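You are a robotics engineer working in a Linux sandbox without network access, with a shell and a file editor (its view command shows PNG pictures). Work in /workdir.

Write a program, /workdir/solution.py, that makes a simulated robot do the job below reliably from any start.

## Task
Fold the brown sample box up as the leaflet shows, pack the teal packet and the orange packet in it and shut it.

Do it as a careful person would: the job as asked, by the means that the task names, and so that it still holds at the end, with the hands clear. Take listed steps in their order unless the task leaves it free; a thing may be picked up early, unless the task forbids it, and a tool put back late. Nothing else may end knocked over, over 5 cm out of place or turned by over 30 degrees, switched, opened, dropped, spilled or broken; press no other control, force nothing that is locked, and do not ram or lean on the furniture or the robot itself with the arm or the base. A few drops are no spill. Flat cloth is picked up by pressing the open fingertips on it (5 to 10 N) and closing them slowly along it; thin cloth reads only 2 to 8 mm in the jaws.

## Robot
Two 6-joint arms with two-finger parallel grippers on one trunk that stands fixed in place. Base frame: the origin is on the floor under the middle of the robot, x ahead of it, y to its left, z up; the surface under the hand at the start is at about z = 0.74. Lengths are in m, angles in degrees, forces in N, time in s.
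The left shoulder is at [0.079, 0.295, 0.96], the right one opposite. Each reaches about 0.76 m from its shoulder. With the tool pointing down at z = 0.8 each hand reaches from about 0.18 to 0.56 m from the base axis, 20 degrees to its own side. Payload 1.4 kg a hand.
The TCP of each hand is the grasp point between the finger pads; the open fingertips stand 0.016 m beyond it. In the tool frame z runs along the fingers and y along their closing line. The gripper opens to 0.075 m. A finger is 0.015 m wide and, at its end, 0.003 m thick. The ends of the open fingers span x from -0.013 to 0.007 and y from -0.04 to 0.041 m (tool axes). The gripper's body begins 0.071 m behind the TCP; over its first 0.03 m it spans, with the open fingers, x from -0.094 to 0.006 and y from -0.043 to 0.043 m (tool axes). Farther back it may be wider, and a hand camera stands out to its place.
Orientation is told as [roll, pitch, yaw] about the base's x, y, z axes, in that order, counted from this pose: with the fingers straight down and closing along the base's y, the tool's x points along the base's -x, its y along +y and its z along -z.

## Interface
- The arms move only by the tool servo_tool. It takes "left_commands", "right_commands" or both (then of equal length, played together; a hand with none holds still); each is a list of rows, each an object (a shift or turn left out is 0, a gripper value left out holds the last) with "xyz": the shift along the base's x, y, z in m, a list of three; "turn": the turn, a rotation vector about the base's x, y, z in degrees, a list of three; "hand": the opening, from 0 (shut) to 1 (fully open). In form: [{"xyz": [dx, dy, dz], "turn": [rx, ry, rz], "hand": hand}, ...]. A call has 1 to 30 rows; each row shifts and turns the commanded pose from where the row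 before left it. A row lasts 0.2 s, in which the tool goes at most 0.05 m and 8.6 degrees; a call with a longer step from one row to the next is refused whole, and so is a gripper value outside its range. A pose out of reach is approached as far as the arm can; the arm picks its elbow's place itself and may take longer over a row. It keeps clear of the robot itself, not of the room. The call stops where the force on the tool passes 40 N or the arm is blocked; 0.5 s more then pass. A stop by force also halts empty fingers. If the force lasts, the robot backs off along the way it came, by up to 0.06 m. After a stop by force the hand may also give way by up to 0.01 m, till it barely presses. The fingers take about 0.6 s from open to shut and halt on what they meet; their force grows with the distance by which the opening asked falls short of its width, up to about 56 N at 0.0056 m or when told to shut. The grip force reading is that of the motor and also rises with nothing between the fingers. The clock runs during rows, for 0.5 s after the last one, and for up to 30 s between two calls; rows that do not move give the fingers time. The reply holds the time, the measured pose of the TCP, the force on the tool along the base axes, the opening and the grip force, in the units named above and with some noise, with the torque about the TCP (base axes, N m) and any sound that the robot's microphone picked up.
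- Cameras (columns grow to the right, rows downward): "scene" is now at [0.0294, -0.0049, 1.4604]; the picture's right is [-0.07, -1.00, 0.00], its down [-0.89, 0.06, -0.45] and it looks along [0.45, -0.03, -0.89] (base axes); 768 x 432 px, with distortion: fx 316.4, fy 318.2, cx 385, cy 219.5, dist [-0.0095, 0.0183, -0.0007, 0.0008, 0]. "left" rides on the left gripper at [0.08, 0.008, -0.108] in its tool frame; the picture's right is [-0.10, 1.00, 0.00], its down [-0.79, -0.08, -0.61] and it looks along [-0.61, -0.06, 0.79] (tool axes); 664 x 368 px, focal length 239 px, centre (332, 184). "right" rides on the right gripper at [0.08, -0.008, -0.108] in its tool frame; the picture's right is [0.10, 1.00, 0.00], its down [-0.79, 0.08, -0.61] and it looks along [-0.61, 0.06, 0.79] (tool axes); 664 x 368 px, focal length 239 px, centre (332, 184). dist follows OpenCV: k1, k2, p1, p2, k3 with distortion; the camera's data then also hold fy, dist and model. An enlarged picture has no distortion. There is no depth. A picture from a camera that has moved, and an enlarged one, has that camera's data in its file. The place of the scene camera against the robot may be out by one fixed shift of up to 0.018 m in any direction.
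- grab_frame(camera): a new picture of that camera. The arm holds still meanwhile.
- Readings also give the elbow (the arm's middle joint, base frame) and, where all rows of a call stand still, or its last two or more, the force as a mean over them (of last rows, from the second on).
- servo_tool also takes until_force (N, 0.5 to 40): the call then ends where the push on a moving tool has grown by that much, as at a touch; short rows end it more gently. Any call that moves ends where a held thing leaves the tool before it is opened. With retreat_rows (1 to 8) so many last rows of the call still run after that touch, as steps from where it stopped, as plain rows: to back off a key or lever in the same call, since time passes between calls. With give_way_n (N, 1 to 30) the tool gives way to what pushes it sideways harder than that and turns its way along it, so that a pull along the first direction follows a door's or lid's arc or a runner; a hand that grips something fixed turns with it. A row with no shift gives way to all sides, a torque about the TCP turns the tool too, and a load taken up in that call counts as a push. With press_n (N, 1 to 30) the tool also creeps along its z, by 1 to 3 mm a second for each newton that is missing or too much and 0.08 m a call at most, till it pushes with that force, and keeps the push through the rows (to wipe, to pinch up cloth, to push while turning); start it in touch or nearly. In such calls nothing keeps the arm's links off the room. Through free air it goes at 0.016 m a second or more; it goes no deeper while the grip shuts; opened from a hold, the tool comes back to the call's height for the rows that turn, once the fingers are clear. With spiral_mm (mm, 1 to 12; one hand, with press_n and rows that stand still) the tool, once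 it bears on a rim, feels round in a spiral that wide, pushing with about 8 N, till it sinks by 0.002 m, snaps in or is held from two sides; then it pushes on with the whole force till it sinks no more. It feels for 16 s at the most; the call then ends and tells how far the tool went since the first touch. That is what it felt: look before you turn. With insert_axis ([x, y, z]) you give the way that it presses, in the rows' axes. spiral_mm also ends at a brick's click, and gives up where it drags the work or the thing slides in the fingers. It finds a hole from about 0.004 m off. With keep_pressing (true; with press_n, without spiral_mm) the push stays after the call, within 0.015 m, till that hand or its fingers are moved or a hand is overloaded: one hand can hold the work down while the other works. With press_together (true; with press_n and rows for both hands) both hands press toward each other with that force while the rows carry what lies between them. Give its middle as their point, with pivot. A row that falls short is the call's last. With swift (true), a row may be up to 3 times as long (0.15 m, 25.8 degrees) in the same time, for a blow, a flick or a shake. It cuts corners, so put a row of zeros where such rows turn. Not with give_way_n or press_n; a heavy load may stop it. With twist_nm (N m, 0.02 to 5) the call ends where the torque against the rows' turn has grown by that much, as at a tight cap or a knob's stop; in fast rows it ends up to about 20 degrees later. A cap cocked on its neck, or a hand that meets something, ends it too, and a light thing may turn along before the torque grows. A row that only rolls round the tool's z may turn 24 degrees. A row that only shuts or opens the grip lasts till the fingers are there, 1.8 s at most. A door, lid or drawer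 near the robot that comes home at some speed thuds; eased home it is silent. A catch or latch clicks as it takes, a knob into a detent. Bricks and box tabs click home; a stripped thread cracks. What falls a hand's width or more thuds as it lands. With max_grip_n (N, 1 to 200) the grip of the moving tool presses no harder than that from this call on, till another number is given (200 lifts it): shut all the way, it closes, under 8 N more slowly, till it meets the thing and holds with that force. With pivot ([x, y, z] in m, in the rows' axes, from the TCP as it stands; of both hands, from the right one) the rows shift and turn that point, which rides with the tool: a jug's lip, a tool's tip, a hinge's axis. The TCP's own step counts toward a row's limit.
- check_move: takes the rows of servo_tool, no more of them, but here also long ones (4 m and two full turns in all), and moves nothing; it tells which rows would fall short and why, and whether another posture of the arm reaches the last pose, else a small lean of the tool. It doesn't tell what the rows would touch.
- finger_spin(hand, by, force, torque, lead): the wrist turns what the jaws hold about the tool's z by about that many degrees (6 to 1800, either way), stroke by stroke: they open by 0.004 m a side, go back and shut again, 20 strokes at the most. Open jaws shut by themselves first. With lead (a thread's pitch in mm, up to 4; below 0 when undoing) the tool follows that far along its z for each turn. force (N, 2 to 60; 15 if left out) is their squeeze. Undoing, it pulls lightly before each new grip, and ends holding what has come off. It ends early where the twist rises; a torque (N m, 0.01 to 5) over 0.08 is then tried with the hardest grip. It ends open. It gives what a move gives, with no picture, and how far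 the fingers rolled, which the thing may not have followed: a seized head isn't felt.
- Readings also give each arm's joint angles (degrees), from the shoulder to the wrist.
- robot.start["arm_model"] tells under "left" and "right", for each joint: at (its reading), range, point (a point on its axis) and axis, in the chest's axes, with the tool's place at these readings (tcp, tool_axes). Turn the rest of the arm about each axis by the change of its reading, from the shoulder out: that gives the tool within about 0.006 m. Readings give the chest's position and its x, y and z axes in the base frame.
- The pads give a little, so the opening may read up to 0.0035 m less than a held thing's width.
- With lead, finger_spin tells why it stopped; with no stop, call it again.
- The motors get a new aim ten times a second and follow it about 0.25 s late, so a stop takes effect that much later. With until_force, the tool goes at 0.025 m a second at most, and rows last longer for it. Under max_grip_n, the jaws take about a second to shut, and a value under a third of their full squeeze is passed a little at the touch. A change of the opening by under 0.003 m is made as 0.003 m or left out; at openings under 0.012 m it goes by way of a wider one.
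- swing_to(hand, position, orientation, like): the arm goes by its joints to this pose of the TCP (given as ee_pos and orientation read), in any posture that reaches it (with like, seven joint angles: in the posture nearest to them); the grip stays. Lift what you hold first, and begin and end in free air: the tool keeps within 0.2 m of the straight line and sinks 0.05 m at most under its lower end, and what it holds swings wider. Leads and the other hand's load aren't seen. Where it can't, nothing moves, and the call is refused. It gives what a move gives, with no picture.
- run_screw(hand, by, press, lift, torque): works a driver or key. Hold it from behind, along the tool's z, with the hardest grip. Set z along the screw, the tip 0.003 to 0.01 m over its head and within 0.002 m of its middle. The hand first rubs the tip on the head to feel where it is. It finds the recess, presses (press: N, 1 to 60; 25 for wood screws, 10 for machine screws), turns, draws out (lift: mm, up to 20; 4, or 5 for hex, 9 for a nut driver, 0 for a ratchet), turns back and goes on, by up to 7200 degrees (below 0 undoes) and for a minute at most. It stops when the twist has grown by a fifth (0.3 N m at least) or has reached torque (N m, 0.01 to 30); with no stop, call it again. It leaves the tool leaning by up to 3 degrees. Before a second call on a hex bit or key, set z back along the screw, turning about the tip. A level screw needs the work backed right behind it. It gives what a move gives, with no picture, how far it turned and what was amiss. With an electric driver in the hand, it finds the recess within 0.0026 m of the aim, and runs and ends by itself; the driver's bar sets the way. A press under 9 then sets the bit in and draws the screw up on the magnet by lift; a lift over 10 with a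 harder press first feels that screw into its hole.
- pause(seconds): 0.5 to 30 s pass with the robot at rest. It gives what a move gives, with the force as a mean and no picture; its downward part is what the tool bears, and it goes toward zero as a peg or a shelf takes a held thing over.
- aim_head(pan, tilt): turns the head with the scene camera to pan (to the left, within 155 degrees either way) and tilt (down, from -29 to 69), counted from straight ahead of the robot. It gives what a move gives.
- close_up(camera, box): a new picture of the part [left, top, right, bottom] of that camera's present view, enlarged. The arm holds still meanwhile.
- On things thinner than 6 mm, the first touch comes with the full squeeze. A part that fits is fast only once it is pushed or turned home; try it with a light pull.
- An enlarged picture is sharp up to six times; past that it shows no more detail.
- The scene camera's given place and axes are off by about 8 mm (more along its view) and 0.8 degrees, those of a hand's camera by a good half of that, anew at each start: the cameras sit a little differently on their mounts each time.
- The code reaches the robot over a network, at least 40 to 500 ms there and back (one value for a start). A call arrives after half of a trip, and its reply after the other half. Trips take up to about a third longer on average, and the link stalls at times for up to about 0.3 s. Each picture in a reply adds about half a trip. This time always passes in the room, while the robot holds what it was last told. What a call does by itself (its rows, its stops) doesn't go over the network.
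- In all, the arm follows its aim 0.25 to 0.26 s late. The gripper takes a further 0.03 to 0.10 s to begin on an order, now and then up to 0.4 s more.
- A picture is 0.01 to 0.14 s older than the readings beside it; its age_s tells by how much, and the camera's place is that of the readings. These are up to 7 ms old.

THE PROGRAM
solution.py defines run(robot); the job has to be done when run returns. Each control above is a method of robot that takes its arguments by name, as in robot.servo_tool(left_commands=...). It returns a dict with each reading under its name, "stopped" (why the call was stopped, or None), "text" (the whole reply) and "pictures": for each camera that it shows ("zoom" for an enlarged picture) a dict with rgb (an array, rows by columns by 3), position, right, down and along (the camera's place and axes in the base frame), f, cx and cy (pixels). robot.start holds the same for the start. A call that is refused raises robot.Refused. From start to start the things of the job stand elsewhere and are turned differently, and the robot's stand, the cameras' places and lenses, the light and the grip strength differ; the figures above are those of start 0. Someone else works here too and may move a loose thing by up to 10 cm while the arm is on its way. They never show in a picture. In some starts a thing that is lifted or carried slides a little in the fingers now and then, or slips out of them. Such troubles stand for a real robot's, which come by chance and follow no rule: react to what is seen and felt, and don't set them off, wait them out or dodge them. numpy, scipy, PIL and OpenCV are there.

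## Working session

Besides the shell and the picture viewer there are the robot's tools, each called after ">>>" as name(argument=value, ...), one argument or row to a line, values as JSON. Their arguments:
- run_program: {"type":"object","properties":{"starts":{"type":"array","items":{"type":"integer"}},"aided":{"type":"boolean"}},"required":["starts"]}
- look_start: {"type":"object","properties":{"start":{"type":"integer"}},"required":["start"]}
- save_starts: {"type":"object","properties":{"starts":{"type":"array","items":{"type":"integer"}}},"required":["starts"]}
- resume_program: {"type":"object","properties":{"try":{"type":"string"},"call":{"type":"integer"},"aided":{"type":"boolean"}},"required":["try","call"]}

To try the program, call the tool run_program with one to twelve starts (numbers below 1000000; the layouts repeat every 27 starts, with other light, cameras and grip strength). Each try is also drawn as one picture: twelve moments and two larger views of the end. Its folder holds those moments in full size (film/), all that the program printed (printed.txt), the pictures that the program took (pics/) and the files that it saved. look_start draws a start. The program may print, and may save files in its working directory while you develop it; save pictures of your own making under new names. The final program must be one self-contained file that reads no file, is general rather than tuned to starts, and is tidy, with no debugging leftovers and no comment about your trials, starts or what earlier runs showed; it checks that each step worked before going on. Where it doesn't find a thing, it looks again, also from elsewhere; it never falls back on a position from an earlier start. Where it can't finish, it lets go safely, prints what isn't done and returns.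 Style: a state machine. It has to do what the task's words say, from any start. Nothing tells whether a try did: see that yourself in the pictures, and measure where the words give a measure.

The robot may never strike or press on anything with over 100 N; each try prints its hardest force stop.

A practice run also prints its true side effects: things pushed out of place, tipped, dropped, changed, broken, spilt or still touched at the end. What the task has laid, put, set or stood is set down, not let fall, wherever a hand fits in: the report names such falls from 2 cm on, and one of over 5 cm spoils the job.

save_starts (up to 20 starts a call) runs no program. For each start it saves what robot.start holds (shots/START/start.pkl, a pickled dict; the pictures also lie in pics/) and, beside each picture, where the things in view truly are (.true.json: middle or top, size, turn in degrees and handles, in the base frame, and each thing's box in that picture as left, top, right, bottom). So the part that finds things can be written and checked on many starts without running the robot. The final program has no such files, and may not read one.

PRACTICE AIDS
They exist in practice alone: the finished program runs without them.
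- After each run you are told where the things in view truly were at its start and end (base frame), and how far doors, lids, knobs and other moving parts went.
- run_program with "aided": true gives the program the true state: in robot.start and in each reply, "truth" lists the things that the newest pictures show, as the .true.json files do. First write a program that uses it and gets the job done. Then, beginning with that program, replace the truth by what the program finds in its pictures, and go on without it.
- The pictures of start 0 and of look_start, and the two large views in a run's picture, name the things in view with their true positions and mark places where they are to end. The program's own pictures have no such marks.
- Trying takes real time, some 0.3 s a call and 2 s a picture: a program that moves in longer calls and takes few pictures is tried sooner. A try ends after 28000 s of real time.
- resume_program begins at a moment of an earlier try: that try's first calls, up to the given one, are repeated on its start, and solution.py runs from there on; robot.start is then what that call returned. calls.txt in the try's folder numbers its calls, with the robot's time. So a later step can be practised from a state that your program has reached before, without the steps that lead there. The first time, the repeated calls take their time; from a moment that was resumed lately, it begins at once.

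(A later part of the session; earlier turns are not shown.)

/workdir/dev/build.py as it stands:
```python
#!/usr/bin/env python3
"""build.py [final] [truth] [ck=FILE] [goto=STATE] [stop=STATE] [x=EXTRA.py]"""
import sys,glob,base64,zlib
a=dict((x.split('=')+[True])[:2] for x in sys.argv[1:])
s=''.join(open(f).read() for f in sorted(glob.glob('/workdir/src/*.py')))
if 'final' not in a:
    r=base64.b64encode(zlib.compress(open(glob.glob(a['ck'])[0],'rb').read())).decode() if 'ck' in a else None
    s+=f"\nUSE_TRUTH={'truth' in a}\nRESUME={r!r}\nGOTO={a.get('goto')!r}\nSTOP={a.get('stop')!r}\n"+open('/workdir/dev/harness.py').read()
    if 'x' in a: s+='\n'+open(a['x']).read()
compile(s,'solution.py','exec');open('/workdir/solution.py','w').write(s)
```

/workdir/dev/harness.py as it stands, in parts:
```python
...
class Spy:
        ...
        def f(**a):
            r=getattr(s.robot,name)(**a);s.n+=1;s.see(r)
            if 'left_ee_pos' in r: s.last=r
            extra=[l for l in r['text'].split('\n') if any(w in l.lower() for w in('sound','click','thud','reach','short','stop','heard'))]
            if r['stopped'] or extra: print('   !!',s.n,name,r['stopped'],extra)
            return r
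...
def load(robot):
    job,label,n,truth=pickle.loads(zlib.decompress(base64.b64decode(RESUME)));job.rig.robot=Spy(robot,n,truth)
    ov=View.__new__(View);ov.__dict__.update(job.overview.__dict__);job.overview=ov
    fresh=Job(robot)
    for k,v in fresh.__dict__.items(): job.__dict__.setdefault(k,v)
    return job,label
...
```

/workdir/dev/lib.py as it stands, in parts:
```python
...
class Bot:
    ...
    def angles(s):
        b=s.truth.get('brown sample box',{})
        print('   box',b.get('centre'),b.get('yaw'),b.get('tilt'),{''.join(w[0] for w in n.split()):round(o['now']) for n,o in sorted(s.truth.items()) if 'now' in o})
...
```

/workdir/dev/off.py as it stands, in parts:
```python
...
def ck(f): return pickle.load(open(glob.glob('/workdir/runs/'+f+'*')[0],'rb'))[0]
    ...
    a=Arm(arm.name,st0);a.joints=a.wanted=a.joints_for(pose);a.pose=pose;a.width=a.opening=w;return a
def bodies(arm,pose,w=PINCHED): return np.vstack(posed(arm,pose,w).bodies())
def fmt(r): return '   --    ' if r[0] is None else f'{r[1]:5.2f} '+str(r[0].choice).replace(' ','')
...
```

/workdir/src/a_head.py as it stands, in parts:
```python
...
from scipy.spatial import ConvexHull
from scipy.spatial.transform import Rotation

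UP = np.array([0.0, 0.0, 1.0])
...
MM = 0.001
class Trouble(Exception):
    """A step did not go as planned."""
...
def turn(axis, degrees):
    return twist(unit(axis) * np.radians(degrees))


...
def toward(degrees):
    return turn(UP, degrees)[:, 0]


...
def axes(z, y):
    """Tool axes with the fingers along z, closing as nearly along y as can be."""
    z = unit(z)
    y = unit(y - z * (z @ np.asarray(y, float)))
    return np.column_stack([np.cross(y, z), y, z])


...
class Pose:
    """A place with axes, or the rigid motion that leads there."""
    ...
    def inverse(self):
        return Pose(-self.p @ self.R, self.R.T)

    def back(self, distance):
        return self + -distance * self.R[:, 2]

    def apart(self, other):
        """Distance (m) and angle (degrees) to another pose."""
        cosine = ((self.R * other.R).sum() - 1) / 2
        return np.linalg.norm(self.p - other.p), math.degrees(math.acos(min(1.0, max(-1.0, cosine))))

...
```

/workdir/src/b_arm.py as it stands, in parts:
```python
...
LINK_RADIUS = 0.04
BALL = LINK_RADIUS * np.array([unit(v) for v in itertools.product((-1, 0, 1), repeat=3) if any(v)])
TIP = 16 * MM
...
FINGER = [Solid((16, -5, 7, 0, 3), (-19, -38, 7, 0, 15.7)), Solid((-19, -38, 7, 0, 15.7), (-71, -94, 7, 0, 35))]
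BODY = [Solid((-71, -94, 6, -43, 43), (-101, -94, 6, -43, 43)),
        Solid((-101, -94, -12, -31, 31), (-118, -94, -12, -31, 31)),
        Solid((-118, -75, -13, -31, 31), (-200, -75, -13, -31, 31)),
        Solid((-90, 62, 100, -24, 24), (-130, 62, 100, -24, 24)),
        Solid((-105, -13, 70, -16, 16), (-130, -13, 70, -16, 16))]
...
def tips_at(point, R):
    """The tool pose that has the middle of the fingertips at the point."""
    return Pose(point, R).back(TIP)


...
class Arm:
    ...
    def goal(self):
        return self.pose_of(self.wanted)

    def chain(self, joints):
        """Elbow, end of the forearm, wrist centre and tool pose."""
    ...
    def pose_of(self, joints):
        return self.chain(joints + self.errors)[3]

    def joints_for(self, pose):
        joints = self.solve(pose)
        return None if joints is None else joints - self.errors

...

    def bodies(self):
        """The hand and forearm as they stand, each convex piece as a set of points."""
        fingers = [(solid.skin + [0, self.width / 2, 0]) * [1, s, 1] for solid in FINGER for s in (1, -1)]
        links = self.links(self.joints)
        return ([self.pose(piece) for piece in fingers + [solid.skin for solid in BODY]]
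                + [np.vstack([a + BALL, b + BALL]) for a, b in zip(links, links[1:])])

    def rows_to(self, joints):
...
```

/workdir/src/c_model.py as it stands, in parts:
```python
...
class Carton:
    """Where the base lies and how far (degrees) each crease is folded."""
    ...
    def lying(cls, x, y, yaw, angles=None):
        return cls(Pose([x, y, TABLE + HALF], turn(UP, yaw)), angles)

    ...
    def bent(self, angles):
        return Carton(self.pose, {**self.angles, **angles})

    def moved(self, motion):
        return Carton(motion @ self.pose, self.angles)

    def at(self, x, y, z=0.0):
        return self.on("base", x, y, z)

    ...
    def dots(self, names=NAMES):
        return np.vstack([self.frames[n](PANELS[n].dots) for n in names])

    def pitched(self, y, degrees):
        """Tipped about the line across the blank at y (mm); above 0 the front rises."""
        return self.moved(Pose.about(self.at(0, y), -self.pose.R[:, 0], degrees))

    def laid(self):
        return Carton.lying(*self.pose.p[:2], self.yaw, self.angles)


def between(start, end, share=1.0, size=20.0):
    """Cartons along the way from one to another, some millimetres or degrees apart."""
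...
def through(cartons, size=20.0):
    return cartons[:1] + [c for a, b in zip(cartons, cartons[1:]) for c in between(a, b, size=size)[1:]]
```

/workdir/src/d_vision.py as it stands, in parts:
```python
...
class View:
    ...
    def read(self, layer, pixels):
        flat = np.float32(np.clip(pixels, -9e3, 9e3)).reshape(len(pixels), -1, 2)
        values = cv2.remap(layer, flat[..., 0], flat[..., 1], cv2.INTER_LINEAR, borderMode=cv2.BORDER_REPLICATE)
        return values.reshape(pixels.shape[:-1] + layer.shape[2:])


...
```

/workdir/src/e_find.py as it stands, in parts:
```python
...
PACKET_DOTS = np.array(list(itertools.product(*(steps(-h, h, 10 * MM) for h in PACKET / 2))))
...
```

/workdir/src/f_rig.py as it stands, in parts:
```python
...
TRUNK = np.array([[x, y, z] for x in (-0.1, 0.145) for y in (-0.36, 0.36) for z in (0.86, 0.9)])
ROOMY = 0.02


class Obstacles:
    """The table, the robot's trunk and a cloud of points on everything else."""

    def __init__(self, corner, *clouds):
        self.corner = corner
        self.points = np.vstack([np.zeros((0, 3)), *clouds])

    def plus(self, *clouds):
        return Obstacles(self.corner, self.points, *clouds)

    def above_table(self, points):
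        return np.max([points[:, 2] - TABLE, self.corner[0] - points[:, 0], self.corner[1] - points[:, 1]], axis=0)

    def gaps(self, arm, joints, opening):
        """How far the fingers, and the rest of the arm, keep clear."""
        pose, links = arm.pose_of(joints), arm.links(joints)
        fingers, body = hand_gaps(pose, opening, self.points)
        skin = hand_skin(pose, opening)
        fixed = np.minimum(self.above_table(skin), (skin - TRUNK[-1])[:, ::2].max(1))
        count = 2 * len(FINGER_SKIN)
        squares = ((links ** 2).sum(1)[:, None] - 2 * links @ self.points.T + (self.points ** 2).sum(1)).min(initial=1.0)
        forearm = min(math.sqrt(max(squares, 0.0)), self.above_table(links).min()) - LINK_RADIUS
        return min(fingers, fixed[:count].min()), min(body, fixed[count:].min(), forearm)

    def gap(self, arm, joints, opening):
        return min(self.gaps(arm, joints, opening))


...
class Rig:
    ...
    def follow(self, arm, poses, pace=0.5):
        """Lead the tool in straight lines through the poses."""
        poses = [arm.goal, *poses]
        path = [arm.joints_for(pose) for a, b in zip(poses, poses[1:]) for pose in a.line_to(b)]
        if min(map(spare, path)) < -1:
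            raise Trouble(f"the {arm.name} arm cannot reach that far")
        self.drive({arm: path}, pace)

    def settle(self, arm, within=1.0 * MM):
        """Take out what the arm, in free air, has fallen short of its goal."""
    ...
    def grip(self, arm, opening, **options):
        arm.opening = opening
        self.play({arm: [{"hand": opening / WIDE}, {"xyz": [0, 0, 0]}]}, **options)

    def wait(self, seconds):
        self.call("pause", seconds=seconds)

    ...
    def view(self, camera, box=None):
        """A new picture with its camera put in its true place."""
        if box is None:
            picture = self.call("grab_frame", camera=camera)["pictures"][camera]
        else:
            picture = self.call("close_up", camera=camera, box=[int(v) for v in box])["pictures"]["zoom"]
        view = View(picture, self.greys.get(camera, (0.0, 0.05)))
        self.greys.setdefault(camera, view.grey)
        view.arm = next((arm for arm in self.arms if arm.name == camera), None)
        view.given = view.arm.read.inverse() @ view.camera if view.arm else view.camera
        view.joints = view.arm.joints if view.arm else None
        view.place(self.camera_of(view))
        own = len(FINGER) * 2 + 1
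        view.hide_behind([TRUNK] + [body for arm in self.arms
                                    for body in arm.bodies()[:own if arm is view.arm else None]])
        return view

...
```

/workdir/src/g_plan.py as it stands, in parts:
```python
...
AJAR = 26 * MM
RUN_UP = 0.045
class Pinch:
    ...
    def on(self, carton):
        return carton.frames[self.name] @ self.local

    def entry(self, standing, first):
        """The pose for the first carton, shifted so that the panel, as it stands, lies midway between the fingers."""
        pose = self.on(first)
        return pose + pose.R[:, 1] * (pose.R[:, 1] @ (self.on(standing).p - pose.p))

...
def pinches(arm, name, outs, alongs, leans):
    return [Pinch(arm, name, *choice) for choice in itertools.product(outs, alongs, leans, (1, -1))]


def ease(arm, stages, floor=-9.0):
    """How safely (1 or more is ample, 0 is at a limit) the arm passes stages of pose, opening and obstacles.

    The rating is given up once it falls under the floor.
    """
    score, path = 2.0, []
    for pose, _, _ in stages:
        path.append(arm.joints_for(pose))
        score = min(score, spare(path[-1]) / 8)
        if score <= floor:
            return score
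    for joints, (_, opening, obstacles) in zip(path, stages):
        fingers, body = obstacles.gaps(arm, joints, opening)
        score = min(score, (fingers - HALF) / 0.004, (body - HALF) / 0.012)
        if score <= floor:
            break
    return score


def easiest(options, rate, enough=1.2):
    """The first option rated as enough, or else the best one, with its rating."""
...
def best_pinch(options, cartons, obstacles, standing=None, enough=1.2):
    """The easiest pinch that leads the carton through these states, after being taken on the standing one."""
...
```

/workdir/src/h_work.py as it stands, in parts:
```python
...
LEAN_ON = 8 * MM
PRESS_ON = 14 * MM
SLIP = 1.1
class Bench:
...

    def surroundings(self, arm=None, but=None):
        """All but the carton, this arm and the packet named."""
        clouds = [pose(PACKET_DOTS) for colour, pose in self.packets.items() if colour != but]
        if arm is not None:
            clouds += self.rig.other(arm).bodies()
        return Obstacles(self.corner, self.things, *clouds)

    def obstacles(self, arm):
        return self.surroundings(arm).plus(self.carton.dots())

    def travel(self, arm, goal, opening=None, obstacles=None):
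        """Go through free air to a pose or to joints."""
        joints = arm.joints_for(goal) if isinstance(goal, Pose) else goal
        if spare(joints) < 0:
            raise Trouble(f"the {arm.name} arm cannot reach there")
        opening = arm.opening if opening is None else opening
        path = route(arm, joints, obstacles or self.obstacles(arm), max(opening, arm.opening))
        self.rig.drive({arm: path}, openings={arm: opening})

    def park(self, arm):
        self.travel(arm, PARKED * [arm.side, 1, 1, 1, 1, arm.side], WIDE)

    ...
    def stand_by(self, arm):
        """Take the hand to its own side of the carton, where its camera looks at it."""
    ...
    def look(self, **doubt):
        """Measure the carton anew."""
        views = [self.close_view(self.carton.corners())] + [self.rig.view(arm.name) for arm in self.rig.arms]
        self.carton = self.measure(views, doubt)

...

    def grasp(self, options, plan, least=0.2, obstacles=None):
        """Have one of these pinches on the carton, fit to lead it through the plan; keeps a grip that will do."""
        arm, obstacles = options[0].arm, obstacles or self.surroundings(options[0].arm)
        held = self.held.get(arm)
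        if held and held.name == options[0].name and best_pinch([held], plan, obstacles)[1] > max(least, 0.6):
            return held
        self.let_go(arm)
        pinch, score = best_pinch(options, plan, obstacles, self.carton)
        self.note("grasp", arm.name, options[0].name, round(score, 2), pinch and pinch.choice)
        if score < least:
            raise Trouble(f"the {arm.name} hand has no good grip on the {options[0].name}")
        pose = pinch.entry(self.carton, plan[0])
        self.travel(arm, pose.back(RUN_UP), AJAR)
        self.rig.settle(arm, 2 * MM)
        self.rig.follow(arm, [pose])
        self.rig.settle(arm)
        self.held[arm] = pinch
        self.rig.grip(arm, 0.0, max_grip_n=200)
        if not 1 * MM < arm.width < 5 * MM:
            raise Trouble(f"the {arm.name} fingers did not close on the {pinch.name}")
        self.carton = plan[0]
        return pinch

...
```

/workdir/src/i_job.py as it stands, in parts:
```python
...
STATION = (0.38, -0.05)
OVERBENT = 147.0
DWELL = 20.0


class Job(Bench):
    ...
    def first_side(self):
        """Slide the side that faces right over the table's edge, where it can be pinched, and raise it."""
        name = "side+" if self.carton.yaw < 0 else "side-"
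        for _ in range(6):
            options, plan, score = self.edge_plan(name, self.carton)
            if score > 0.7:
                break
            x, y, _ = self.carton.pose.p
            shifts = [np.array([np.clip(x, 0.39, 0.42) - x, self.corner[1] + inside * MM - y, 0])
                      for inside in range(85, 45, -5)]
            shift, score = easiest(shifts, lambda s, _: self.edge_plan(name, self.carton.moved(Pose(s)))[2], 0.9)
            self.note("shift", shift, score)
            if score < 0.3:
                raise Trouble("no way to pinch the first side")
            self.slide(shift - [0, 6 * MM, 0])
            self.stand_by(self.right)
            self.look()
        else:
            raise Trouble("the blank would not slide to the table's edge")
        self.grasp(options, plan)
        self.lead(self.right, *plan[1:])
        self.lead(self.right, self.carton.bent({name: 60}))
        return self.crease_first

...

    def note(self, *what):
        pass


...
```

```bash
cd /workdir && cat > /tmp/t.py <<'EOF'
exec(open('/workdir/dev/off.py').read())
import re
from scipy.spatial.distance import cdist
from scipy.optimize import minimize, differential_evolution
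D=pickle.load(open('runs/029_start0/gaps.pkl','rb'))
S=[]
for qr,wr,ql,wl,t in D:
    m=re.search(r'row (\d+): ([^;]*); short by ([\d.]+) m and ([\d.]+)',t)
    if not m: k=27;why='ok'
    else: k=int(m[1])-1;why=m[2]
    if k==0 or 'ok'!=why and 'other arm' not in why: continue
    S.append((L.chain(ql[k-1]),Rt.chain(qr),0,wl,wr))
    if k<27: S.append((L.chain(ql[k]),Rt.chain(qr),1,wl,wr))
y=np.array([s[2] for s in S]);print(len(y),y.sum())
def pts(ch,x):
    e,end,c,P=ch
    # capsule in tool frame, wrist capsule, forearm capsule
    a=P(np.linspace(x[0:3],x[3:6],6));return np.vstack([a,np.linspace(end,c,4),np.linspace(e,end,8)])
RA=np.array([s[0][3].R for s in S]);PA=np.array([s[0][3].p for s in S]);RB=np.array([s[1][3].R for s in S]);PB=np.array([s[1][3].p for s in S])
def arm(k): return np.array([np.vstack([np.linspace(s[k][1],s[k][2],4),np.linspace(s[k][0],s[k][1],8)]) for s in S])
AA,AB=arm(0),arm(1)
def gap(x):
    loc=np.linspace(x[0:3],x[3:6],7);r=np.r_[np.linspace(x[6],x[7],7),[x[8]]*4,[x[9]]*8]
    A=np.concatenate([np.einsum('nij,kj->nki',RA,loc)+PA[:,None],AA],1);B=np.concatenate([np.einsum('nij,kj->nki',RB,loc)+PB[:,None],AB],1)
    return (np.linalg.norm(A[:,:,None]-B[:,None],axis=3)-r[:,None]-r[None]).min((1,2))
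def loss(x):
    g=gap(x);return np.where(y==1,np.maximum(g,0),np.maximum(-g,0)).mean()*1e3
r=differential_evolution(loss,[(-.1,.05),(-.05,.05),(-.25,-.05),(-.1,.05),(-.05,.05),(-.15,.03),(0,.1),(0,.1),(0,.1),(0,.1)],seed=0,maxiter=100,popsize=10,tol=1e-3)
print(r.x,r.fun);g=gap(r.x);print(np.sort(g[y==1]*1e3).round());print(np.sort(g[y==0]*1e3).round()[:80])
EOF
time python3 /tmp/t.py
```

```text
287 61
[-0.094 -0.046 -0.059  0.05   0.007 -0.032  0.001  0.011  0.069  0.002] 1.939554214125979
[-19. -17. -16. -15. -14. -12. -11. -11. -10.  -9.  -7.  -7.  -7.  -5.  -5.  -4.  -4.  -4.  -4.  -4.  -3.  -3.  -2.  -2.  -2.  -2.  -2.  -0.   0.   0.   0.   1.   1.   2.   2.   3.   4.   5.   5.   7.   7.   8.   9.
   9.   9.  10.  10.  10.  10.  11.  13.  16.  16.  18.  18.  20.  20.  23.  31.  35.  45.]
[-29. -15. -15. -12. -12. -11. -10. -10.  -8.  -8.  -8.  -7.  -6.  -5.  -4.  -4.  -3.  -3.  -3.  -2.  -2.  -2.  -1.  -1.  -1.  -1.  -0.  -0.  -0.  -0.  -0.  -0.  -0.   0.   0.   0.   0.   0.   1.   1.   1.   1.   2.
   2.   2.   2.   2.   2.   2.   2.   2.   2.   3.   3.   3.   3.   4.   4.   4.   4.   4.   4.   4.   4.   5.   5.   5.   5.   5.   5.   5.   6.   6.   6.   6.   6.   6.   6.   7.   7.]
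real	0m53.012s
user	0m41.853s
sys	0m12.926s
```

```bash
cd /workdir && python3 - <<'EOF'
def sub(f,a,b):
    s=open(f).read();assert s.count(a)==1,(f,a,s.count(a));open(f,'w').write(s.replace(a,b))
sub('src/b_arm.py','''BALL = LINK_RADIUS * np.array(''','''WRIST_ROOM = 0.075
BALL = np.array(''')
sub('src/b_arm.py','''    def bodies(self):
        """The hand and forearm as they stand, each convex piece as a set of points."""
        fingers = [(solid.skin + [0, self.width / 2, 0]) * [1, s, 1] for solid in FINGER for s in (1, -1)]
        links = self.links(self.joints)
        return ([self.pose(piece) for piece in fingers + [solid.skin for solid in BODY]]
                + [np.vstack([a + BALL, b + BALL]) for a, b in zip(links, links[1:])])
''','''    def bodies(self, joints, opening):
        """The hand and forearm, each convex piece as a set of points."""
        fingers = [(solid.skin + [0, opening / 2, 0]) * [1, s, 1] for solid in FINGER for s in (1, -1)]
        pose, balls = self.pose_of(joints), self.links(joints)[:, None] + LINK_RADIUS * BALL
        return [pose(piece) for piece in fingers + [solid.skin for solid in BODY]] + list(np.hstack([balls[1:], balls[:-1]]))
''')
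sub('src/f_rig.py','''    """The table, the robot's trunk and a cloud of points on everything else."""

    def __init__(self, corner, *clouds):
        self.corner = corner
        self.points = np.vstack([np.zeros((0, 3)), *clouds])

    def plus(self, *clouds):
        return Obstacles(self.corner, self.points, *clouds)
''','''    """The table, the robot's trunk and a cloud of points on everything else, with those on the other arm apart."""

    def __init__(self, corner, points, rival=NOTHING):
        self.corner, self.points, self.rival = corner, points, rival

    def plus(self, *clouds):
        return Obstacles(self.corner, np.vstack([self.points, *clouds]), self.rival)

    def beside(self, arm, postures, opening):
        """With the other arm in each of these postures, and the room that the robot keeps round its wrist."""
        rival = np.vstack([self.rival, *(body for joints in postures for body in arm.bodies(joints, opening))])
        wrists = [arm.links(joints)[-1] + WRIST_ROOM * BALL for joints in postures]
        return Obstacles(self.corner, np.vstack([self.points, rival, *wrists]), rival)
''')
sub('src/f_rig.py','''        squares = ((links ** 2).sum(1)[:, None] - 2 * links @ self.points.T + (self.points ** 2).sum(1)).min(initial=1.0)
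        forearm = min(math.sqrt(max(squares, 0.0)), self.above_table(links).min()) - LINK_RADIUS
        return min(fingers, fixed[:count].min()), min(body, fixed[count:].min(), forearm)
''','''        forearm = min(cdist(links, self.points).min(initial=1.0), self.above_table(links).min()) - LINK_RADIUS
        wrist = cdist(links[-1:], self.rival).min(initial=1.0) - WRIST_ROOM
        return min(fingers, fixed[:count].min()), min(body, fixed[count:].min(), forearm, wrist)
''')
sub('src/f_rig.py','ROOMY = 0.02\n','ROOMY = 0.02\nNOTHING = np.zeros((0, 3))\n')
sub('src/f_rig.py','arm.bodies()[:own','arm.bodies(arm.joints, arm.width)[:own')
sub('src/a_head.py','from scipy.spatial.transform','from scipy.spatial.distance import cdist\nfrom scipy.spatial.transform')
sub('src/g_plan.py','''def ease(arm''','''def downward(leans):
    """Tool axes all round that lean so many degrees from straight down."""
    return [turn(toward(way), lean) @ axes(-UP, toward(spin))
            for lean in leans for way in range(0, 360 if lean else 1, 45) for spin in range(0, 360, 45)]


def ease(arm''')
s=open('src/h_work.py').read()
a=s.index('    def surroundings(');b=s.index('    def travel(')
s=s[:a]+'''    def surroundings(self, arm=None, but=None):
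        """All but the carton and the packet named; the other arm counts if this one is given."""
        clouds = [pose(PACKET_DOTS) for colour, pose in self.packets.items() if colour != but]
        found = Obstacles(self.corner, self.things).plus(*clouds)
        other = self.rig.other(arm)
        return found.beside(other, [other.joints], other.width) if arm else found

    def obstacles(self, arm):
        return self.surroundings(arm).plus(self.carton.dots())

'''+s[b:]
a=s.index('    def grasp(')
s=s[:a]+'''    def choose(self, options, plan, obstacles=None, least=0.2):
        """The pinch, out of these, that best leads the carton through the plan."""
        pinch, score = best_pinch(options, plan, obstacles or self.surroundings(), self.carton)
        self.note("pinch", options[0].arm.name, options[0].name, round(score, 2), pinch and pinch.choice)
        if score < least:
            raise Trouble(f"the {options[0].arm.name} hand has no good grip on the {options[0].name}")
        return pinch

    def sweep(self, pinch, plan):
        """The joints by which an arm takes a pinch and leads the carton through the plan."""
        poses = [pinch.entry(self.carton, plan[0]).back(RUN_UP)] + [pinch.on(carton) for carton in through(plan, 30)]
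        return [pinch.arm.joints_for(pose) for pose in poses]

    def make_way(self, arm, postures):
        """Take the other hand, if it is idle, out of the way of these postures."""
        other = self.rig.other(arm)
        swept = Obstacles(self.corner, NOTHING).beside(arm, postures, AJAR)
        if other not in self.held and swept.gap(other, other.joints, other.width) < 0.05:
            self.park(other)

    def take(self, pinch, plan, **doubt):
        """Close the fingers on the panel, after a last look; returns the plan fitted to where the carton lies."""
        arm, expected = pinch.arm, self.carton
        self.let_go(arm)
        self.make_way(arm, self.sweep(pinch, plan))
        self.travel(arm, pinch.entry(self.carton, plan[0]).back(RUN_UP), AJAR)
        self.look(**{pinch.name: 6, **doubt})
        plan = [carton.moved(self.carton.laid().pose @ expected.laid().pose.inverse()) for carton in plan]
        pose = pinch.entry(self.carton, plan[0])
        self.rig.follow(arm, [pose.back(RUN_UP)])
        self.rig.settle(arm, 2 * MM)
        self.rig.follow(arm, [pose])
        self.rig.settle(arm)
        self.held[arm] = pinch
        self.rig.grip(arm, 0.0, max_grip_n=200)
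        if not 1 * MM < arm.width < 5 * MM:
            raise Trouble(f"the {arm.name} fingers did not close on the {pinch.name}")
        self.carton = plan[0]
        return plan

    def grasp(self, options, plan, least=0.2):
        """Have one of these pinches on the carton, fit for the plan; keeps a grip that will do."""
        arm = options[0].arm
        obstacles = self.surroundings(arm if self.rig.other(arm) in self.held else None)
        held = self.held.get(arm)
        if held and held.name == options[0].name and best_pinch([held], plan, obstacles)[1] > max(least, 0.6):
            self.make_way(arm, self.sweep(held, plan)[1:])
            return plan
        return self.take(self.choose(options, plan, obstacles, least), plan)

    def lead(self, arm, *cartons, press=LEAN_ON, pace=0.6):
        """Bring the carton by the pinched panel through these states, leaning on the table."""
        states = through([self.carton, *cartons], 8)
        self.rig.follow(arm, [self.held[arm].on(carton) + -press * UP for carton in states], pace)
        self.carton = states[-1]

    def let_go(self, arm):
        if arm in self.held:
            if self.held.pop(arm):
                self.rig.grip(arm, AJAR)
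            self.rig.follow(arm, [Pose(arm.pose.p, arm.goal.R).back(RUN_UP)])

    def pin(self, arm, spots, obstacles, shift=np.zeros(3)):
        """Press the carton onto the table with the shut fingertips at one of these spots (mm), with room to shift."""
        self.let_go(arm)
        obstacles = obstacles.plus(self.carton.dots())
        options = [tips_at(self.carton.at(x, y, 1.5), R) for lean in (0, 15, 30) for R in downward([lean]) for x, y in spots]
        pose, score = easiest(options, lambda pose, floor: ease(
            arm, [(pose + part * shift + z * UP, 0.0, obstacles) for part in (0, 1) for z in (0.012, 0.04)], floor), 1.5)
        self.note("pin", arm.name, round(score, 2))
        if score < 0.3:
            raise Trouble(f"the {arm.name} hand cannot hold the carton down")
        self.make_way(arm, [arm.joints_for(pose)])
        self.travel(arm, pose + 0.03 * UP, 0.0)
        self.rig.settle(arm, 3 * MM)
        self.held[arm] = None
        self.rig.follow(arm, [pose + -PRESS_ON * UP], 0.3)

    def slide(self, shift):
        """Push the flat blank along the table under the right hand's fingertips."""
        self.pin(self.right, [(-20, 30), (-20, 0), (-20, -30)], self.surroundings(), shift)
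        self.rig.follow(self.right, [self.right.goal + SLIP * shift], 0.3)
        self.carton = self.carton.moved(Pose(shift))
        self.let_go(self.right)
'''
open('src/h_work.py','w').write(s)
EOF
sed -i 's/return np.vstack(posed(arm,pose,w).bodies())/return np.vstack(arm.bodies(arm.joints_for(pose),w))/' dev/off.py
cat > /tmp/t.py <<'EOF'
exec(open('/workdir/dev/off.py').read())
job=ck('027_start0/ck_0096');O=job.surroundings()
def earp(arm,name):
    d=1 if name in('front ear+','back ear-') else -1
    return pinches(arm,name,[45,39],[0,-5*d],[d*l for l in(90,75,60,105,45)])
t0=time.time()
for yaw in(-75,-90,-105):
  for name,arm in(('front ear+',job.right),('back ear+',job.right),('front ear-',job.left),('back ear-',job.left)):
    c=Carton.lying(.38,-.05,yaw,{'side+':88,'side-':88})
    r=[best_pinch(earp(arm,name),[c.bent({name:a}),c.bent({name:b})],O,c.bent({name:a})) for a,b in((0,150),(0,100),(50,150),(50,158))]
    print(yaw,name,*map(fmt,r),sep=' | ')
print(time.time()-t0)
EOF
python3 /tmp/t.py
```

```text
-75 | front ear+ |    --     |  0.45 (45,-5,105,1) |  1.96 (45,0,75,-1) |  1.03 (45,-5,75,-1)
-75 | back ear+ |    --     |  2.00 (45,0,-105,1) |    --     |    --    
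-75 | front ear- |  1.02 (39,5,-90,1) |  1.46 (39,0,-90,1) |  1.60 (45,5,-90,1) |  0.53 (39,5,-75,1)
-75 | back ear- |  1.60 (45,-5,90,-1) |  1.78 (45,0,90,-1) |  0.93 (39,-5,90,-1) |  0.02 (39,-5,90,-1)
-90 | front ear+ | -0.57 (45,0,75,-1) | -0.57 (45,0,75,-1) |  1.96 (45,0,75,-1) |  1.03 (45,-5,75,-1)
-90 | back ear+ |  1.03 (45,0,-90,1) |  2.00 (45,0,-90,1) |  1.03 (45,0,-90,1) | -0.09 (45,0,-90,1)
-90 | front ear- |  0.04 (39,0,-75,1) |  0.04 (39,0,-75,1) |  1.60 (45,5,-90,1) |  0.54 (39,5,-75,1)
-90 | back ear- |  0.73 (45,-5,105,-1) |  2.00 (45,0,105,-1) |  0.73 (45,-5,105,-1) | -0.24 (45,-5,105,-1)
-105 | front ear+ |  1.02 (39,-5,90,-1) |  1.22 (39,0,90,-1) |  1.96 (45,0,75,-1) |  1.03 (45,-5,75,-1)
-105 | back ear+ |  1.60 (45,5,-90,1) |  2.00 (45,0,-90,1) |  1.60 (45,5,-90,1) |  0.45 (45,5,-90,1)
-105 | front ear- |    --     | -0.40 (39,5,-105,-1) |  1.60 (45,5,-90,1) |  0.45 (45,5,-90,1)
-105 | back ear- |    --     |  2.00 (45,0,105,-1) |    --     |    --    
0.7570664882659912
```

```bash
cd /workdir && python3 - <<'EOF'
s=open('src/i_job.py').read()
a=s.index('        self.grasp(options, plan)\n        self.lead(self.right, *plan[1:])');b=s.index('    def note(')
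s=s[:a]+'''        self.lead(self.right, *self.grasp(options, plan)[1:])
        self.lead(self.right, self.carton.bent({name: 60}))
        return self.second_side

    def side_of(self, arm):
        return "side+" if arm is self.right else "side-"

    def carry(self, arm, name, x, y, yaw):
        """Bring the carton by a side wall to that place, with as many grips as it takes."""
        options = pinches(arm, name, [23], [0, -25, 25], [0, -15, 15, -30, 30, -45, 45])
        self.let_go(self.rig.other(arm))
        for _ in range(4):
            goal = Carton.lying(x, y, yaw, self.carton.angles)
            distance, angle = self.carton.pose.apart(goal.pose)
            if distance < 0.015 and angle < 4:
                return
            for share in (1.0, 0.7, 0.4):
                plan = between(self.carton, goal, share)
                if best_pinch(options, plan, self.surroundings(), self.carton, 0.6)[1] >= 0.6:
                    break
            self.lead(arm, *self.grasp(options, plan)[1:], press=2 * MM)
        raise Trouble("the carton could not be brought into place")

    def overbend(self, arm, bent, dwell, rest, press):
        """Hold the pinched panel well past its place, so that it springs back to about there."""
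        name = self.held[arm].name
        self.lead(arm, bent, press=press)
        for _ in range(math.ceil(dwell / 30)):
            self.rig.wait(dwell / math.ceil(dwell / 30))
        self.note("overbent")
        self.lead(arm, bent.bent({name: rest}), press=press)
        self.let_go(arm)
        self.look(**{name: 10})

    def second_side(self):
        """Tip the blank by the side that is held, so that the other hand can pinch the other side."""
        name = "side-"
        self.carry(self.right, "side+", *STATION, -80)
        flat = self.carton.bent({"side+": 60})
        self.lead(self.right, *self.grasp(pinches(self.right, "side+", [23], [0], range(-45, 46, 15)),
                                          [flat, flat.pitched(262, 15)])[1:], press=0)
        self.stand_by(self.left)
        self.look(**{"side+": 8})
        flat = self.carton.laid()
        plan = [self.carton.bent({name: 18}), flat.bent({name: 50}), flat.bent({name: 100})]
        plan = self.take(self.choose(pinches(self.left, name, [23], [0, -20, 20], range(-30, 61, 10)), plan), plan)
        self.let_go(self.right)
        self.park(self.right)
        self.lead(self.left, *plan[1:])
        self.lead(self.left, self.carton.bent({name: 60}))
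        return self.crease_sides

    def crease_sides(self):
        for arm, angle, dwell in ((self.left, 147, 20), (self.right, 141, 60)):
            name = self.side_of(arm)
            self.carry(arm, name, *STATION, -90 - 13 * arm.side)
            plan = self.grasp(pinches(arm, name, [23, 28], [0], arm.side * np.arange(-30, 61, 10)),
                              [self.carton, self.carton.bent({name: angle})], -0.3)
            self.overbend(arm, plan[-1], dwell, 86, LEAN_ON)
        return self.ears

    def ears(self):
        """Turn in the next ear that is not yet in, while the other hand holds the blank down."""
        left = [name for name in EARS if self.carton.angles[name] < 80]
        if not left:
            return self.front
        name = left[0]
        arm = self.right if name.endswith("+") else self.left
        self.carry(arm, self.side_of(arm), *STATION, -90 + 15 * arm.side)
        down = 1 if name in ("front ear+", "back ear-") else -1
        upright = self.carton.bent({self.side_of(arm): 89})
        plan = [upright, upright.bent({name: 150})]
        pinch = self.choose(pinches(arm, name, [45, 39], [0, -5 * down], down * np.array([90, 75, 105])), plan)
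        self.let_go(arm)
        spots = [(x, y) for x in (0, -40, 40) for y in ((140, 170) if "front" in name else (-140, -95))]
        self.pin(self.rig.other(arm), spots, self.surroundings().beside(arm, self.sweep(pinch, plan), AJAR))
        self.overbend(arm, self.take(pinch, plan)[-1], 15, 88, 0)
        self.let_go(self.rig.other(arm))
        return self.ears

    def front(self):
        return None

'''+s[b:]
s=s.replace('''OVERBENT = 147.0
DWELL = 20.0
''','''EARS = ["front ear-", "back ear-", "front ear+", "back ear+"]
''')
open('src/i_job.py','w').write(s)
EOF
python3 dev/build.py truth 'ck=runs/025_start0/ck_0080*' goto=second_side
```

```text
(no output)
```

>>> resume_program(
  try="025_start0",
  call=80,
  aided=true,
)

```text
start 0: the program ran to its end; ended at 196 s after 6 calls; force stops 0; side effects: sample box right side is still touched; sample box right back ear is still touched; picture: runs/030_start0/film.png
truly, at the start (base frame, m): brown sample box middle [0.386, -0.034, 0.741], turned -114.0 degrees; teal packet middle [0.317, 0.179, 0.749], turned -1.0 degrees; brown sample box inside top [0.388, -0.035, 0.743], turned -114.0 degrees; orange packet middle [0.532, 0.175, 0.749], turned -48.0 degrees; brown sample box right side middle [0.348, -0.122, 0.741], turned to -0.0 degrees (shut 90.0, open 0.0); brown sample box right front ear middle [0.268, -0.086, 0.741], turned to -0.0 degrees (shut 90.0, open 0.0); spool of white cord middle [0.45, 0.31, 0.763], turned 180.0 degrees; brown sample box front wall middle [0.308, 0.0, 0.741], turned to -0.0 degrees (shut 90.0, open 0.0); brown sample box wall top middle [0.283, 0.011, 0.741], turned to -0.0 degrees (shut 90.0, open 0.0); brown sample box right back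 ear middle [0.426, -0.156, 0.741], turned to 0.0 degrees (shut 90.0, open 0.0); brown sample box inner wall middle [0.258, 0.022, 0.741], turned to 0.0 degrees (shut 90.0, open 0.0); brown sample box left front ear middle [0.345, 0.088, 0.741], turned to -0.0 degrees (shut 90.0, open 0.0); brown sample box back wall middle [0.465, -0.069, 0.741], turned to -0.0 degrees (shut 90.0, open 0.0); brown sample box left side middle [0.425, 0.053, 0.741], turned to -0.0 degrees (shut 90.0, open 0.0); brown sample box left back ear middle [0.503, 0.019, 0.741], turned to 0.0 degrees (shut 90.0, open 0.0); brown sample box right lid wing middle [0.507, -0.18, 0.741], turned to 0.0 degrees (shut 90.0, open 0.0)
truly, at the end (base frame, m): brown sample box middle [0.398, -0.046, 0.796], turned -79.0 degrees; teal packet middle [0.317, 0.179, 0.749], turned -1.0 degrees; brown sample box inside top [0.4, -0.045, 0.797], turned -79.0 degrees; orange packet middle [0.532, 0.175, 0.749], turned -48.0 degrees; brown sample box right side middle [0.419, -0.126, 0.827], turned to 50.7 degrees (shut 90.0, open 0.0); brown sample box right back ear middle [0.501, -0.113, 0.807], turned to 0.2 degrees (shut 90.0, open 0.0); brown sample box back wall middle [0.481, -0.032, 0.776], turned to 3.0 degrees (shut 90.0, open 0.0); brown sample box right front ear middle [0.335, -0.139, 0.848], turned to -0.0 degrees (shut 90.0, open 0.0); brown sample box right lid wing middle [0.578, -0.1, 0.777], turned to 0.0 degrees (shut 90.0, open 0.0); brown sample box front wall middle [0.316, -0.059, 0.816], turned to 0.2 degrees (shut 90.0, open 0.0); brown sample box lid middle [0.559, -0.019, 0.764], turned to 2.5 degrees (shut 90.0, open 0.0); brown sample box left side middle [0.38, 0.047, 0.78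], turned to 0.8 degrees (shut 90.0, open 0.0); brown sample box left front ear middle [0.296, 0.033, 0.801], turned to 0.2 degrees (shut 90.0, open 0.0); brown sample box wall top middle [0.29, -0.063, 0.823], turned to -0.0 degrees (shut 90.0, open 0.0); brown sample box left back ear middle [0.461, 0.06, 0.76], turned to 0.4 degrees (shut 90.0, open 0.0); brown sample box inner wall middle [0.264, -0.067, 0.829], turned to -0.0 degrees (shut 90.0, open 0.0)
truly, parts that move: brown sample box right side turns from 90 (shut) to 0 (open) degrees: -0 at the start, -0 to 59.4 on the way, 50.7 at the end; brown sample box right front ear turns from 90 (shut) to 0 (open) degrees: -0 at the start, -0 to -0 on the way, -0 at the end; brown sample box front wall turns from 90 (shut) to 0 (open) degrees: -0 at the start, -0 to 0.2 on the way, 0.2 at the end; brown sample box wall top turns from 90 (shut) to 0 (open) degrees: -0 at the start, -0 to -0 on the way, -0 at the end; brown sample box right back ear turns from 90 (shut) to 0 (open) degrees: 0 at the start, 0 to 0.2 on the way, 0.2 at the end; brown sample box inner wall turns from 90 (shut) to 0 (open) degrees: 0 at the start, 0 to 0 on the way, -0 at the end; brown sample box left front ear turns from 90 (shut) to 0 (open) degrees: -0 at the start, -0 to 0.2 on the way, 0.2 at the end; brown sample box back wall turns from 90 (shut) to 0 (open) degrees: -0 at the start, -0.1 to 3 on the way, 3 at the end
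 [86] look: expected (0.389,-0.048,0.809) yaw -80.0 tilt 15.0 s+=60 
        truth    (0.398,-0.046,0.796) yaw -78.7 tilt 16.7 s+=51 s-=1 b=3 l=2
 [86 t=194] pinch left side- -1.0 None | T (0.398,-0.046,0.796) yaw -78.7 tilt 16.7 s+=51 s-=1 b=3 l=2
Traceback (most recent call last):
  File "solution.py", line 1545, in run
    state=state()
  File "solution.py", line 1402, in second_side
    plan = self.take(self.choose(pinches(self.left, name, [23], [0, -20, 20], range(-30, 61, 10)), plan), plan)
                     ~~~~~~~~~~~^^^^^^^^^^^^^^^^^^^^^^^^^^^^^^^^^^^^^^^^^^^^^^^^^^^^^^^^^^^^^^^^^^^^^^^^
  File "solution.py", line 1190, in choose
    raise Trouble(f"the {options[0].arm.name} hand has no good grip on the {options[0].name}")
sol.Trouble: the left hand has no good grip on the side-
     l err [-0.8 -2.7 -3.1] [0.1 0.5 0.1] w 0.0749 F [-5.4, 1.1, 0.4]
     r err [ 3.1  0.4 -4.8] [ 0.2 -0.4 -0.2] w 0.0021 F [-6.6, -0.5, -0.3]
```

```bash
cd /workdir && python3 - <<'EOF'
s=open('src/i_job.py').read()
a=s.index('        flat = self.carton.bent({"side+": 60})');b=s.index('        self.let_go(self.right)\n        self.park')
s=s[:a]+'''        flat = self.carton.bent({"side+": 48})
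        self.lead(self.right, *self.grasp(pinches(self.right, "side+", [23], [0], range(-45, 46, 15)),
                                          [self.carton, flat.pitched(262, 18)])[1:], press=0)
        self.stand_by(self.left)
        self.look(**{"side+": 8})
        flat = self.carton.laid()
        plan = [self.carton.bent({name: 15}), flat.bent({name: 50}), flat.bent({name: 100})]
        plan = self.take(self.choose(pinches(self.left, name, [23], [0, -20, 20], range(-30, 61, 10)), plan), plan)
'''+s[b:]
open('src/i_job.py','w').write(s)
EOF
python3 dev/build.py truth 'ck=runs/025_start0/ck_0080*' goto=second_side
```

```text
(no output)
```

>>> resume_program(
  try="025_start0",
  call=80,
  aided=true,
)

```text
start 0: the program ran to its end; ended at 266 s after 54 calls; force stops 0; side effects: sample box left side is still touched; picture: runs/031_start0/film.png
truly, at the start (base frame, m): brown sample box middle [0.386, -0.034, 0.741], turned -114.0 degrees; teal packet middle [0.317, 0.179, 0.749], turned -1.0 degrees; brown sample box inside top [0.388, -0.035, 0.743], turned -114.0 degrees; orange packet middle [0.532, 0.175, 0.749], turned -48.0 degrees; brown sample box right side middle [0.348, -0.122, 0.741], turned to -0.0 degrees (shut 90.0, open 0.0); brown sample box right front ear middle [0.268, -0.086, 0.741], turned to -0.0 degrees (shut 90.0, open 0.0); spool of white cord middle [0.45, 0.31, 0.763], turned 180.0 degrees; brown sample box front wall middle [0.308, 0.0, 0.741], turned to -0.0 degrees (shut 90.0, open 0.0); brown sample box wall top middle [0.283, 0.011, 0.741], turned to -0.0 degrees (shut 90.0, open 0.0); brown sample box right back ear middle [0.426, -0.156, 0.741], turned to 0.0 degrees (shut 90.0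, open 0.0); brown sample box inner wall middle [0.258, 0.022, 0.741], turned to 0.0 degrees (shut 90.0, open 0.0); brown sample box left front ear middle [0.345, 0.088, 0.741], turned to -0.0 degrees (shut 90.0, open 0.0); brown sample box back wall middle [0.465, -0.069, 0.741], turned to -0.0 degrees (shut 90.0, open 0.0); brown sample box left side middle [0.425, 0.053, 0.741], turned to -0.0 degrees (shut 90.0, open 0.0); brown sample box left back ear middle [0.503, 0.019, 0.741], turned to 0.0 degrees (shut 90.0, open 0.0); brown sample box right lid wing middle [0.507, -0.18, 0.741], turned to 0.0 degrees (shut 90.0, open 0.0)
truly, at the end (base frame, m): brown sample box middle [0.383, -0.053, 0.742], turned -102.0 degrees; teal packet middle [0.317, 0.179, 0.749], turned -1.0 degrees; brown sample box inside top [0.384, -0.053, 0.744], turned -102.0 degrees; orange packet middle [0.532, 0.175, 0.749], turned -48.0 degrees; brown sample box left side middle [0.401, 0.029, 0.764], turned to 58.4 degrees (shut 90.0, open 0.0); brown sample box left front ear middle [0.315, 0.048, 0.764], turned to 0.2 degrees (shut 90.0, open 0.0); brown sample box left back ear middle [0.484, 0.011, 0.764], turned to 0.6 degrees (shut 90.0, open 0.0); brown sample box front wall middle [0.299, -0.034, 0.743], turned to 0.7 degrees (shut 90.0, open 0.0); brown sample box back wall middle [0.466, -0.071, 0.742], turned to -0.0 degrees (shut 90.0, open 0.0); brown sample box wall top middle [0.272, -0.028, 0.743], turned to -0.0 degrees (shut 90.0, open 0.0); brown sample box inner wall middle [0.246, -0.022, 0.743], turned to -0.0 degrees (shut 90.0, open 0.0); brown sample box left lid wing middle [0.566, -0.006, 0.743], turned to 0.1 degrees (shut 90.0, open 0.0); brown sample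 box right side middle [0.364, -0.138, 0.759], turned to 47.7 degrees (shut 90.0, open 0.0); brown sample box lid middle [0.545, -0.088, 0.742], turned to 0.0 degrees (shut 90.0, open 0.0); brown sample box right front ear middle [0.278, -0.12, 0.759], turned to -0.0 degrees (shut 90.0, open 0.0); brown sample box right back ear middle [0.447, -0.156, 0.76], turned to 1.3 degrees (shut 90.0, open 0.0)
truly, parts that move: brown sample box right side turns from 90 (shut) to 0 (open) degrees: -0 at the start, -0 to 59.4 on the way, 47.7 at the end; brown sample box right front ear turns from 90 (shut) to 0 (open) degrees: -0 at the start, -0 to -0 on the way, -0 at the end; brown sample box front wall turns from 90 (shut) to 0 (open) degrees: -0 at the start, -0 to 0.8 on the way, 0.7 at the end; brown sample box wall top turns from 90 (shut) to 0 (open) degrees: -0 at the start, -0 to -0 on the way, -0 at the end; brown sample box right back ear turns from 90 (shut) to 0 (open) degrees: 0 at the start, 0 to 1.3 on the way, 1.3 at the end; brown sample box inner wall turns from 90 (shut) to 0 (open) degrees: 0 at the start, 0 to 0 on the way, -0 at the end; brown sample box left front ear turns from 90 (shut) to 0 (open) degrees: -0 at the start, -0 to 0.2 on the way, 0.2 at the end; brown sample box back wall turns from 90 (shut) to 0 (open) degrees: -0 at the start, -0.5 to 5.4 on the way, -0 at the end
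 [81 t=187] pinch right side+ 2.0 (23, 0, -30, 1) | T (0.387,-0.048,0.741) yaw -82.1 tilt 0.0 s+=59 s-=1
 [87] look: expected (0.380,-0.050,0.741) yaw -80.0 tilt 0.0 s+=60 
        truth    (0.387,-0.048,0.741) yaw -82.0 tilt 0.0 s+=50 s-=1
 [101] look: expected (0.400,-0.046,0.822) yaw -82.0 tilt 18.0 s+=48 
        truth    (0.400,-0.046,0.816) yaw -80.3 tilt 19.3 s+=43 s-=1 b=2 l=2
 [101 t=213] pinch left side- 1.21 (23, 0, 10, -1) | T (0.400,-0.046,0.816) yaw -80.3 tilt 19.3 s+=43 s-=1 b=2 l=2
 [105] look: expected (0.400,-0.046,0.816) yaw -80.3 tilt 19.3 s+=43 s-=1 b=2 l=2 
        truth    (0.401,-0.046,0.816) yaw -80.3 tilt 19.3 s+=43 s-=1 b=2 l=2
=== 119 t=248 crease_sides
 [120 t=250] pinch left side- 0.4 (23, 0, np.int64(30), -1) | T (0.381,-0.053,0.743) yaw -102.0 tilt 0.7 s+=48 be+=1 s-=59 f=1
 [126] look: expected (0.380,-0.050,0.741) yaw -103.0 tilt 0.0 s+=43 s-=60 b=2 l=2 
        truth    (0.381,-0.053,0.741) yaw -102.0 tilt 0.0 s+=48 be+=1 s-=50 f=1
Traceback (most recent call last):
  File "solution.py", line 1545, in run
    state=state()
  File "solution.py", line 1415, in crease_sides
    self.overbend(arm, plan[-1], dwell, 86, LEAN_ON)
    ~~~~~~~~~~~~~^^^^^^^^^^^^^^^^^^^^^^^^^^^^^^^^^^^
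  File "solution.py", line 1383, in overbend
    self.lead(arm, bent, press=press)
    ~~~~~~~~~^^^^^^^^^^^^^^^^^^^^^^^^
  File "solution.py", line 1238, in lead
    self.rig.follow(arm, [self.held[arm].on(carton) + -press * UP for carton in states], pace)
    ~~~~~~~~~~~~~~~^^^^^^^^^^^^^^^^^^^^^^^^^^^^^^^^^^^^^^^^^^^^^^^^^^^^^^^^^^^^^^^^^^^^^^^^^^^
  File "solution.py", line 907, in follow
    raise Trouble(f"the {arm.name} arm cannot reach that far")
sol.Trouble: the left arm cannot reach that far
     l err [ 1.3 -4.4  4.1] [-1.1 -0.4 -0.3] w 0.0021 F [0.2, 0.0, -0.9]
     r err [ 1.2 -4.   1.1] [-0.5 -0.7 -0.4] w 0.0749 F [1.8, -0.2, -0.4]
```

```bash
cd /workdir && cat > /tmp/t.py <<'EOF'
exec(open('/workdir/dev/off.py').read())
job=ck('027_start0/ck_0096');O=Obstacles((0,-1),NOTHING)
t0=time.time()
for arm,name,other,oa,ang in((job.left,'side-','side+',48,147),(job.left,'side-','side+',86,141),(job.right,'side+','side-',86,141),(job.right,'side+','side-',48,147)):
 print(name,oa,ang)
 for y in(-.09,-.05,-.01):
  for x in(.34,.38,.42):
    r=[]
    for yaw in -90-arm.side*np.array([-10,0,10,20,30,40]):
      c=Carton.lying(x,y,yaw,{name:50,other:oa})
      r.append(best_pinch(pinches(arm,name,[23,28],[0],arm.side*np.arange(-30,61,10)),[c,c.bent({name:ang})],O,c,1.5))
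    print(x,y,' '.join('%5.2f(%3d)'%(s,p.choice[2] if p else 0) for p,s in r))
print(time.time()-t0)
EOF
python3 /tmp/t.py
```

```text
side- 48 147
0.34 -0.09 -1.00(  0) -1.00(  0) -0.43( 40)  0.25( 40)  0.93( 30)  1.24( 20)
0.38 -0.09 -1.00(  0) -1.00(  0) -0.79( 50)  0.25( 40)  0.93( 30)  1.24( 20)
0.42 -0.09 -1.00(  0) -1.00(  0) -0.79( 50)  0.25( 40)  0.93( 30)  1.24( 20)
0.34 -0.05 -1.00(  0) -0.72( 30)  0.25( 40)  0.93( 30)  1.24( 20)  1.43( 10)
0.38 -0.05 -1.00(  0) -0.79( 50)  0.25( 40)  0.93( 30)  1.24( 20)  1.43( 10)
0.42 -0.05 -1.00(  0) -0.79( 50)  0.25( 40)  0.93( 30)  1.24( 20)  1.24( 20)
0.34 -0.01 -1.00(  0) -0.49( 40)  0.93( 30)  1.24( 20)  1.24( 20)  1.43( 10)
0.38 -0.01 -0.79( 50)  0.25( 40)  0.93( 30)  1.24( 20)  1.24( 20)  1.43( 10)
0.42 -0.01 -0.79( 50)  0.25( 40)  0.93( 30)  1.24( 20)  1.24( 20)  1.24( 20)
side- 86 141
0.34 -0.09 -1.00(  0) -0.91( 30)  0.43( 40)  0.93( 30)  0.93( 20)  0.93( 30)
0.38 -0.09 -1.00(  0) -0.53( 50)  0.43( 40)  0.93( 30)  0.93( 30)  0.93( 20)
0.42 -0.09 -1.00(  0) -0.53( 50)  0.43( 40)  0.43( 40)  0.93( 30)  0.93( 30)
0.34 -0.05 -1.00(  0) -0.49( 40)  0.93( 30)  0.93( 30)  0.93( 20)  0.93( 30)
0.38 -0.05 -0.79( 50)  0.43( 40)  0.93( 30)  0.93( 30)  0.93( 30)  0.93( 10)
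0.42 -0.05 -1.00(  0)  0.36( 40)  0.73( 30)  0.93( 30)  0.93( 20)  0.93( 20)
0.34 -0.01 -0.49( 20)  0.83( 30)  0.93( 30)  0.93( 30)  0.93( 20)  0.93( 10)
0.38 -0.01  0.06( 40)  0.69( 30)  0.93( 30)  0.93( 30)  0.93( 30)  0.93( 20)
0.42 -0.01 -0.43( 40)  0.43( 40)  0.93( 30)  0.93( 30)  0.93( 30)  0.93( 30)
side+ 86 141
0.34 -0.09  0.87(-10)  0.93(-30)  0.93(-20)  0.93(-10)  0.93(-10)  0.93(-30)
0.38 -0.09  0.93(-20)  0.93(-30)  0.93(-10)  0.93(  0)  0.93(-10)  0.93(-10)
0.42 -0.09  0.93(-20)  0.93(-30)  0.93(-10)  0.93(-10)  0.93(-10)  0.93(-30)
0.34 -0.05  0.19(-20)  0.93(-30)  0.93(-30)  0.93(-30)  0.93(-30)  0.93(-20)
0.38 -0.05  0.93(-30)  0.93(-20)  0.93(-20)  0.93(-30)  0.93(  0)  0.93(-10)
0.42 -0.05  0.93(-30)  0.93(-20)  0.93(-20)  0.93(-10)  0.93(-10)  0.93(-30)
0.34 -0.01 -0.06(-20)  0.93(-30)  0.93(-30)  0.93(-10)  0.93(  0)  0.93(-10)
0.38 -0.01  0.43(-40)  0.93(-30)  0.93(-20)  0.93(-10)  0.93(-30)  0.93(-30)
0.42 -0.01  0.43(-40)  0.93(-30)  0.93(-20)  0.93(-30)  0.93(-30)  0.93(-30)
side+ 48 147
0.34 -0.09  0.19(-20)  1.24(-20)  1.43(-10)  1.52(  0)  1.53(  0)  1.43(-10)
0.38 -0.09  0.93(-30)  1.24(-20)  1.43(-10)  1.43(-10)  1.43(-10)  1.43(-10)
0.42 -0.09  0.93(-30)  1.24(-20)  1.24(-20)  1.43(-10)  1.43(-10)  1.24(-20)
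0.34 -0.05 -0.72(-20)  0.93(-30)  1.24(-20)  1.43(-10)  1.53(  0)  1.43(-10)
0.38 -0.05  0.25(-40)  0.93(-30)  1.24(-20)  1.43(-10)  1.43(-10)  1.43(-10)
0.42 -0.05  0.25(-40)  0.93(-30)  1.24(-20)  1.43(-10)  1.43(-10)  1.24(-20)
0.34 -0.01 -0.59(-20)  0.59(-30)  0.93(-30)  1.24(-20)  1.43(-10)  1.43(-10)
0.38 -0.01 -0.23(-40)  0.41(-30)  0.93(-30)  1.24(-20)  1.43(-10)  1.43(-10)
0.42 -0.01 -0.53(-30)  0.25(-40)  0.93(-30)  1.24(-20)  1.43(-10)  1.24(-20)
3.46146297454834
```

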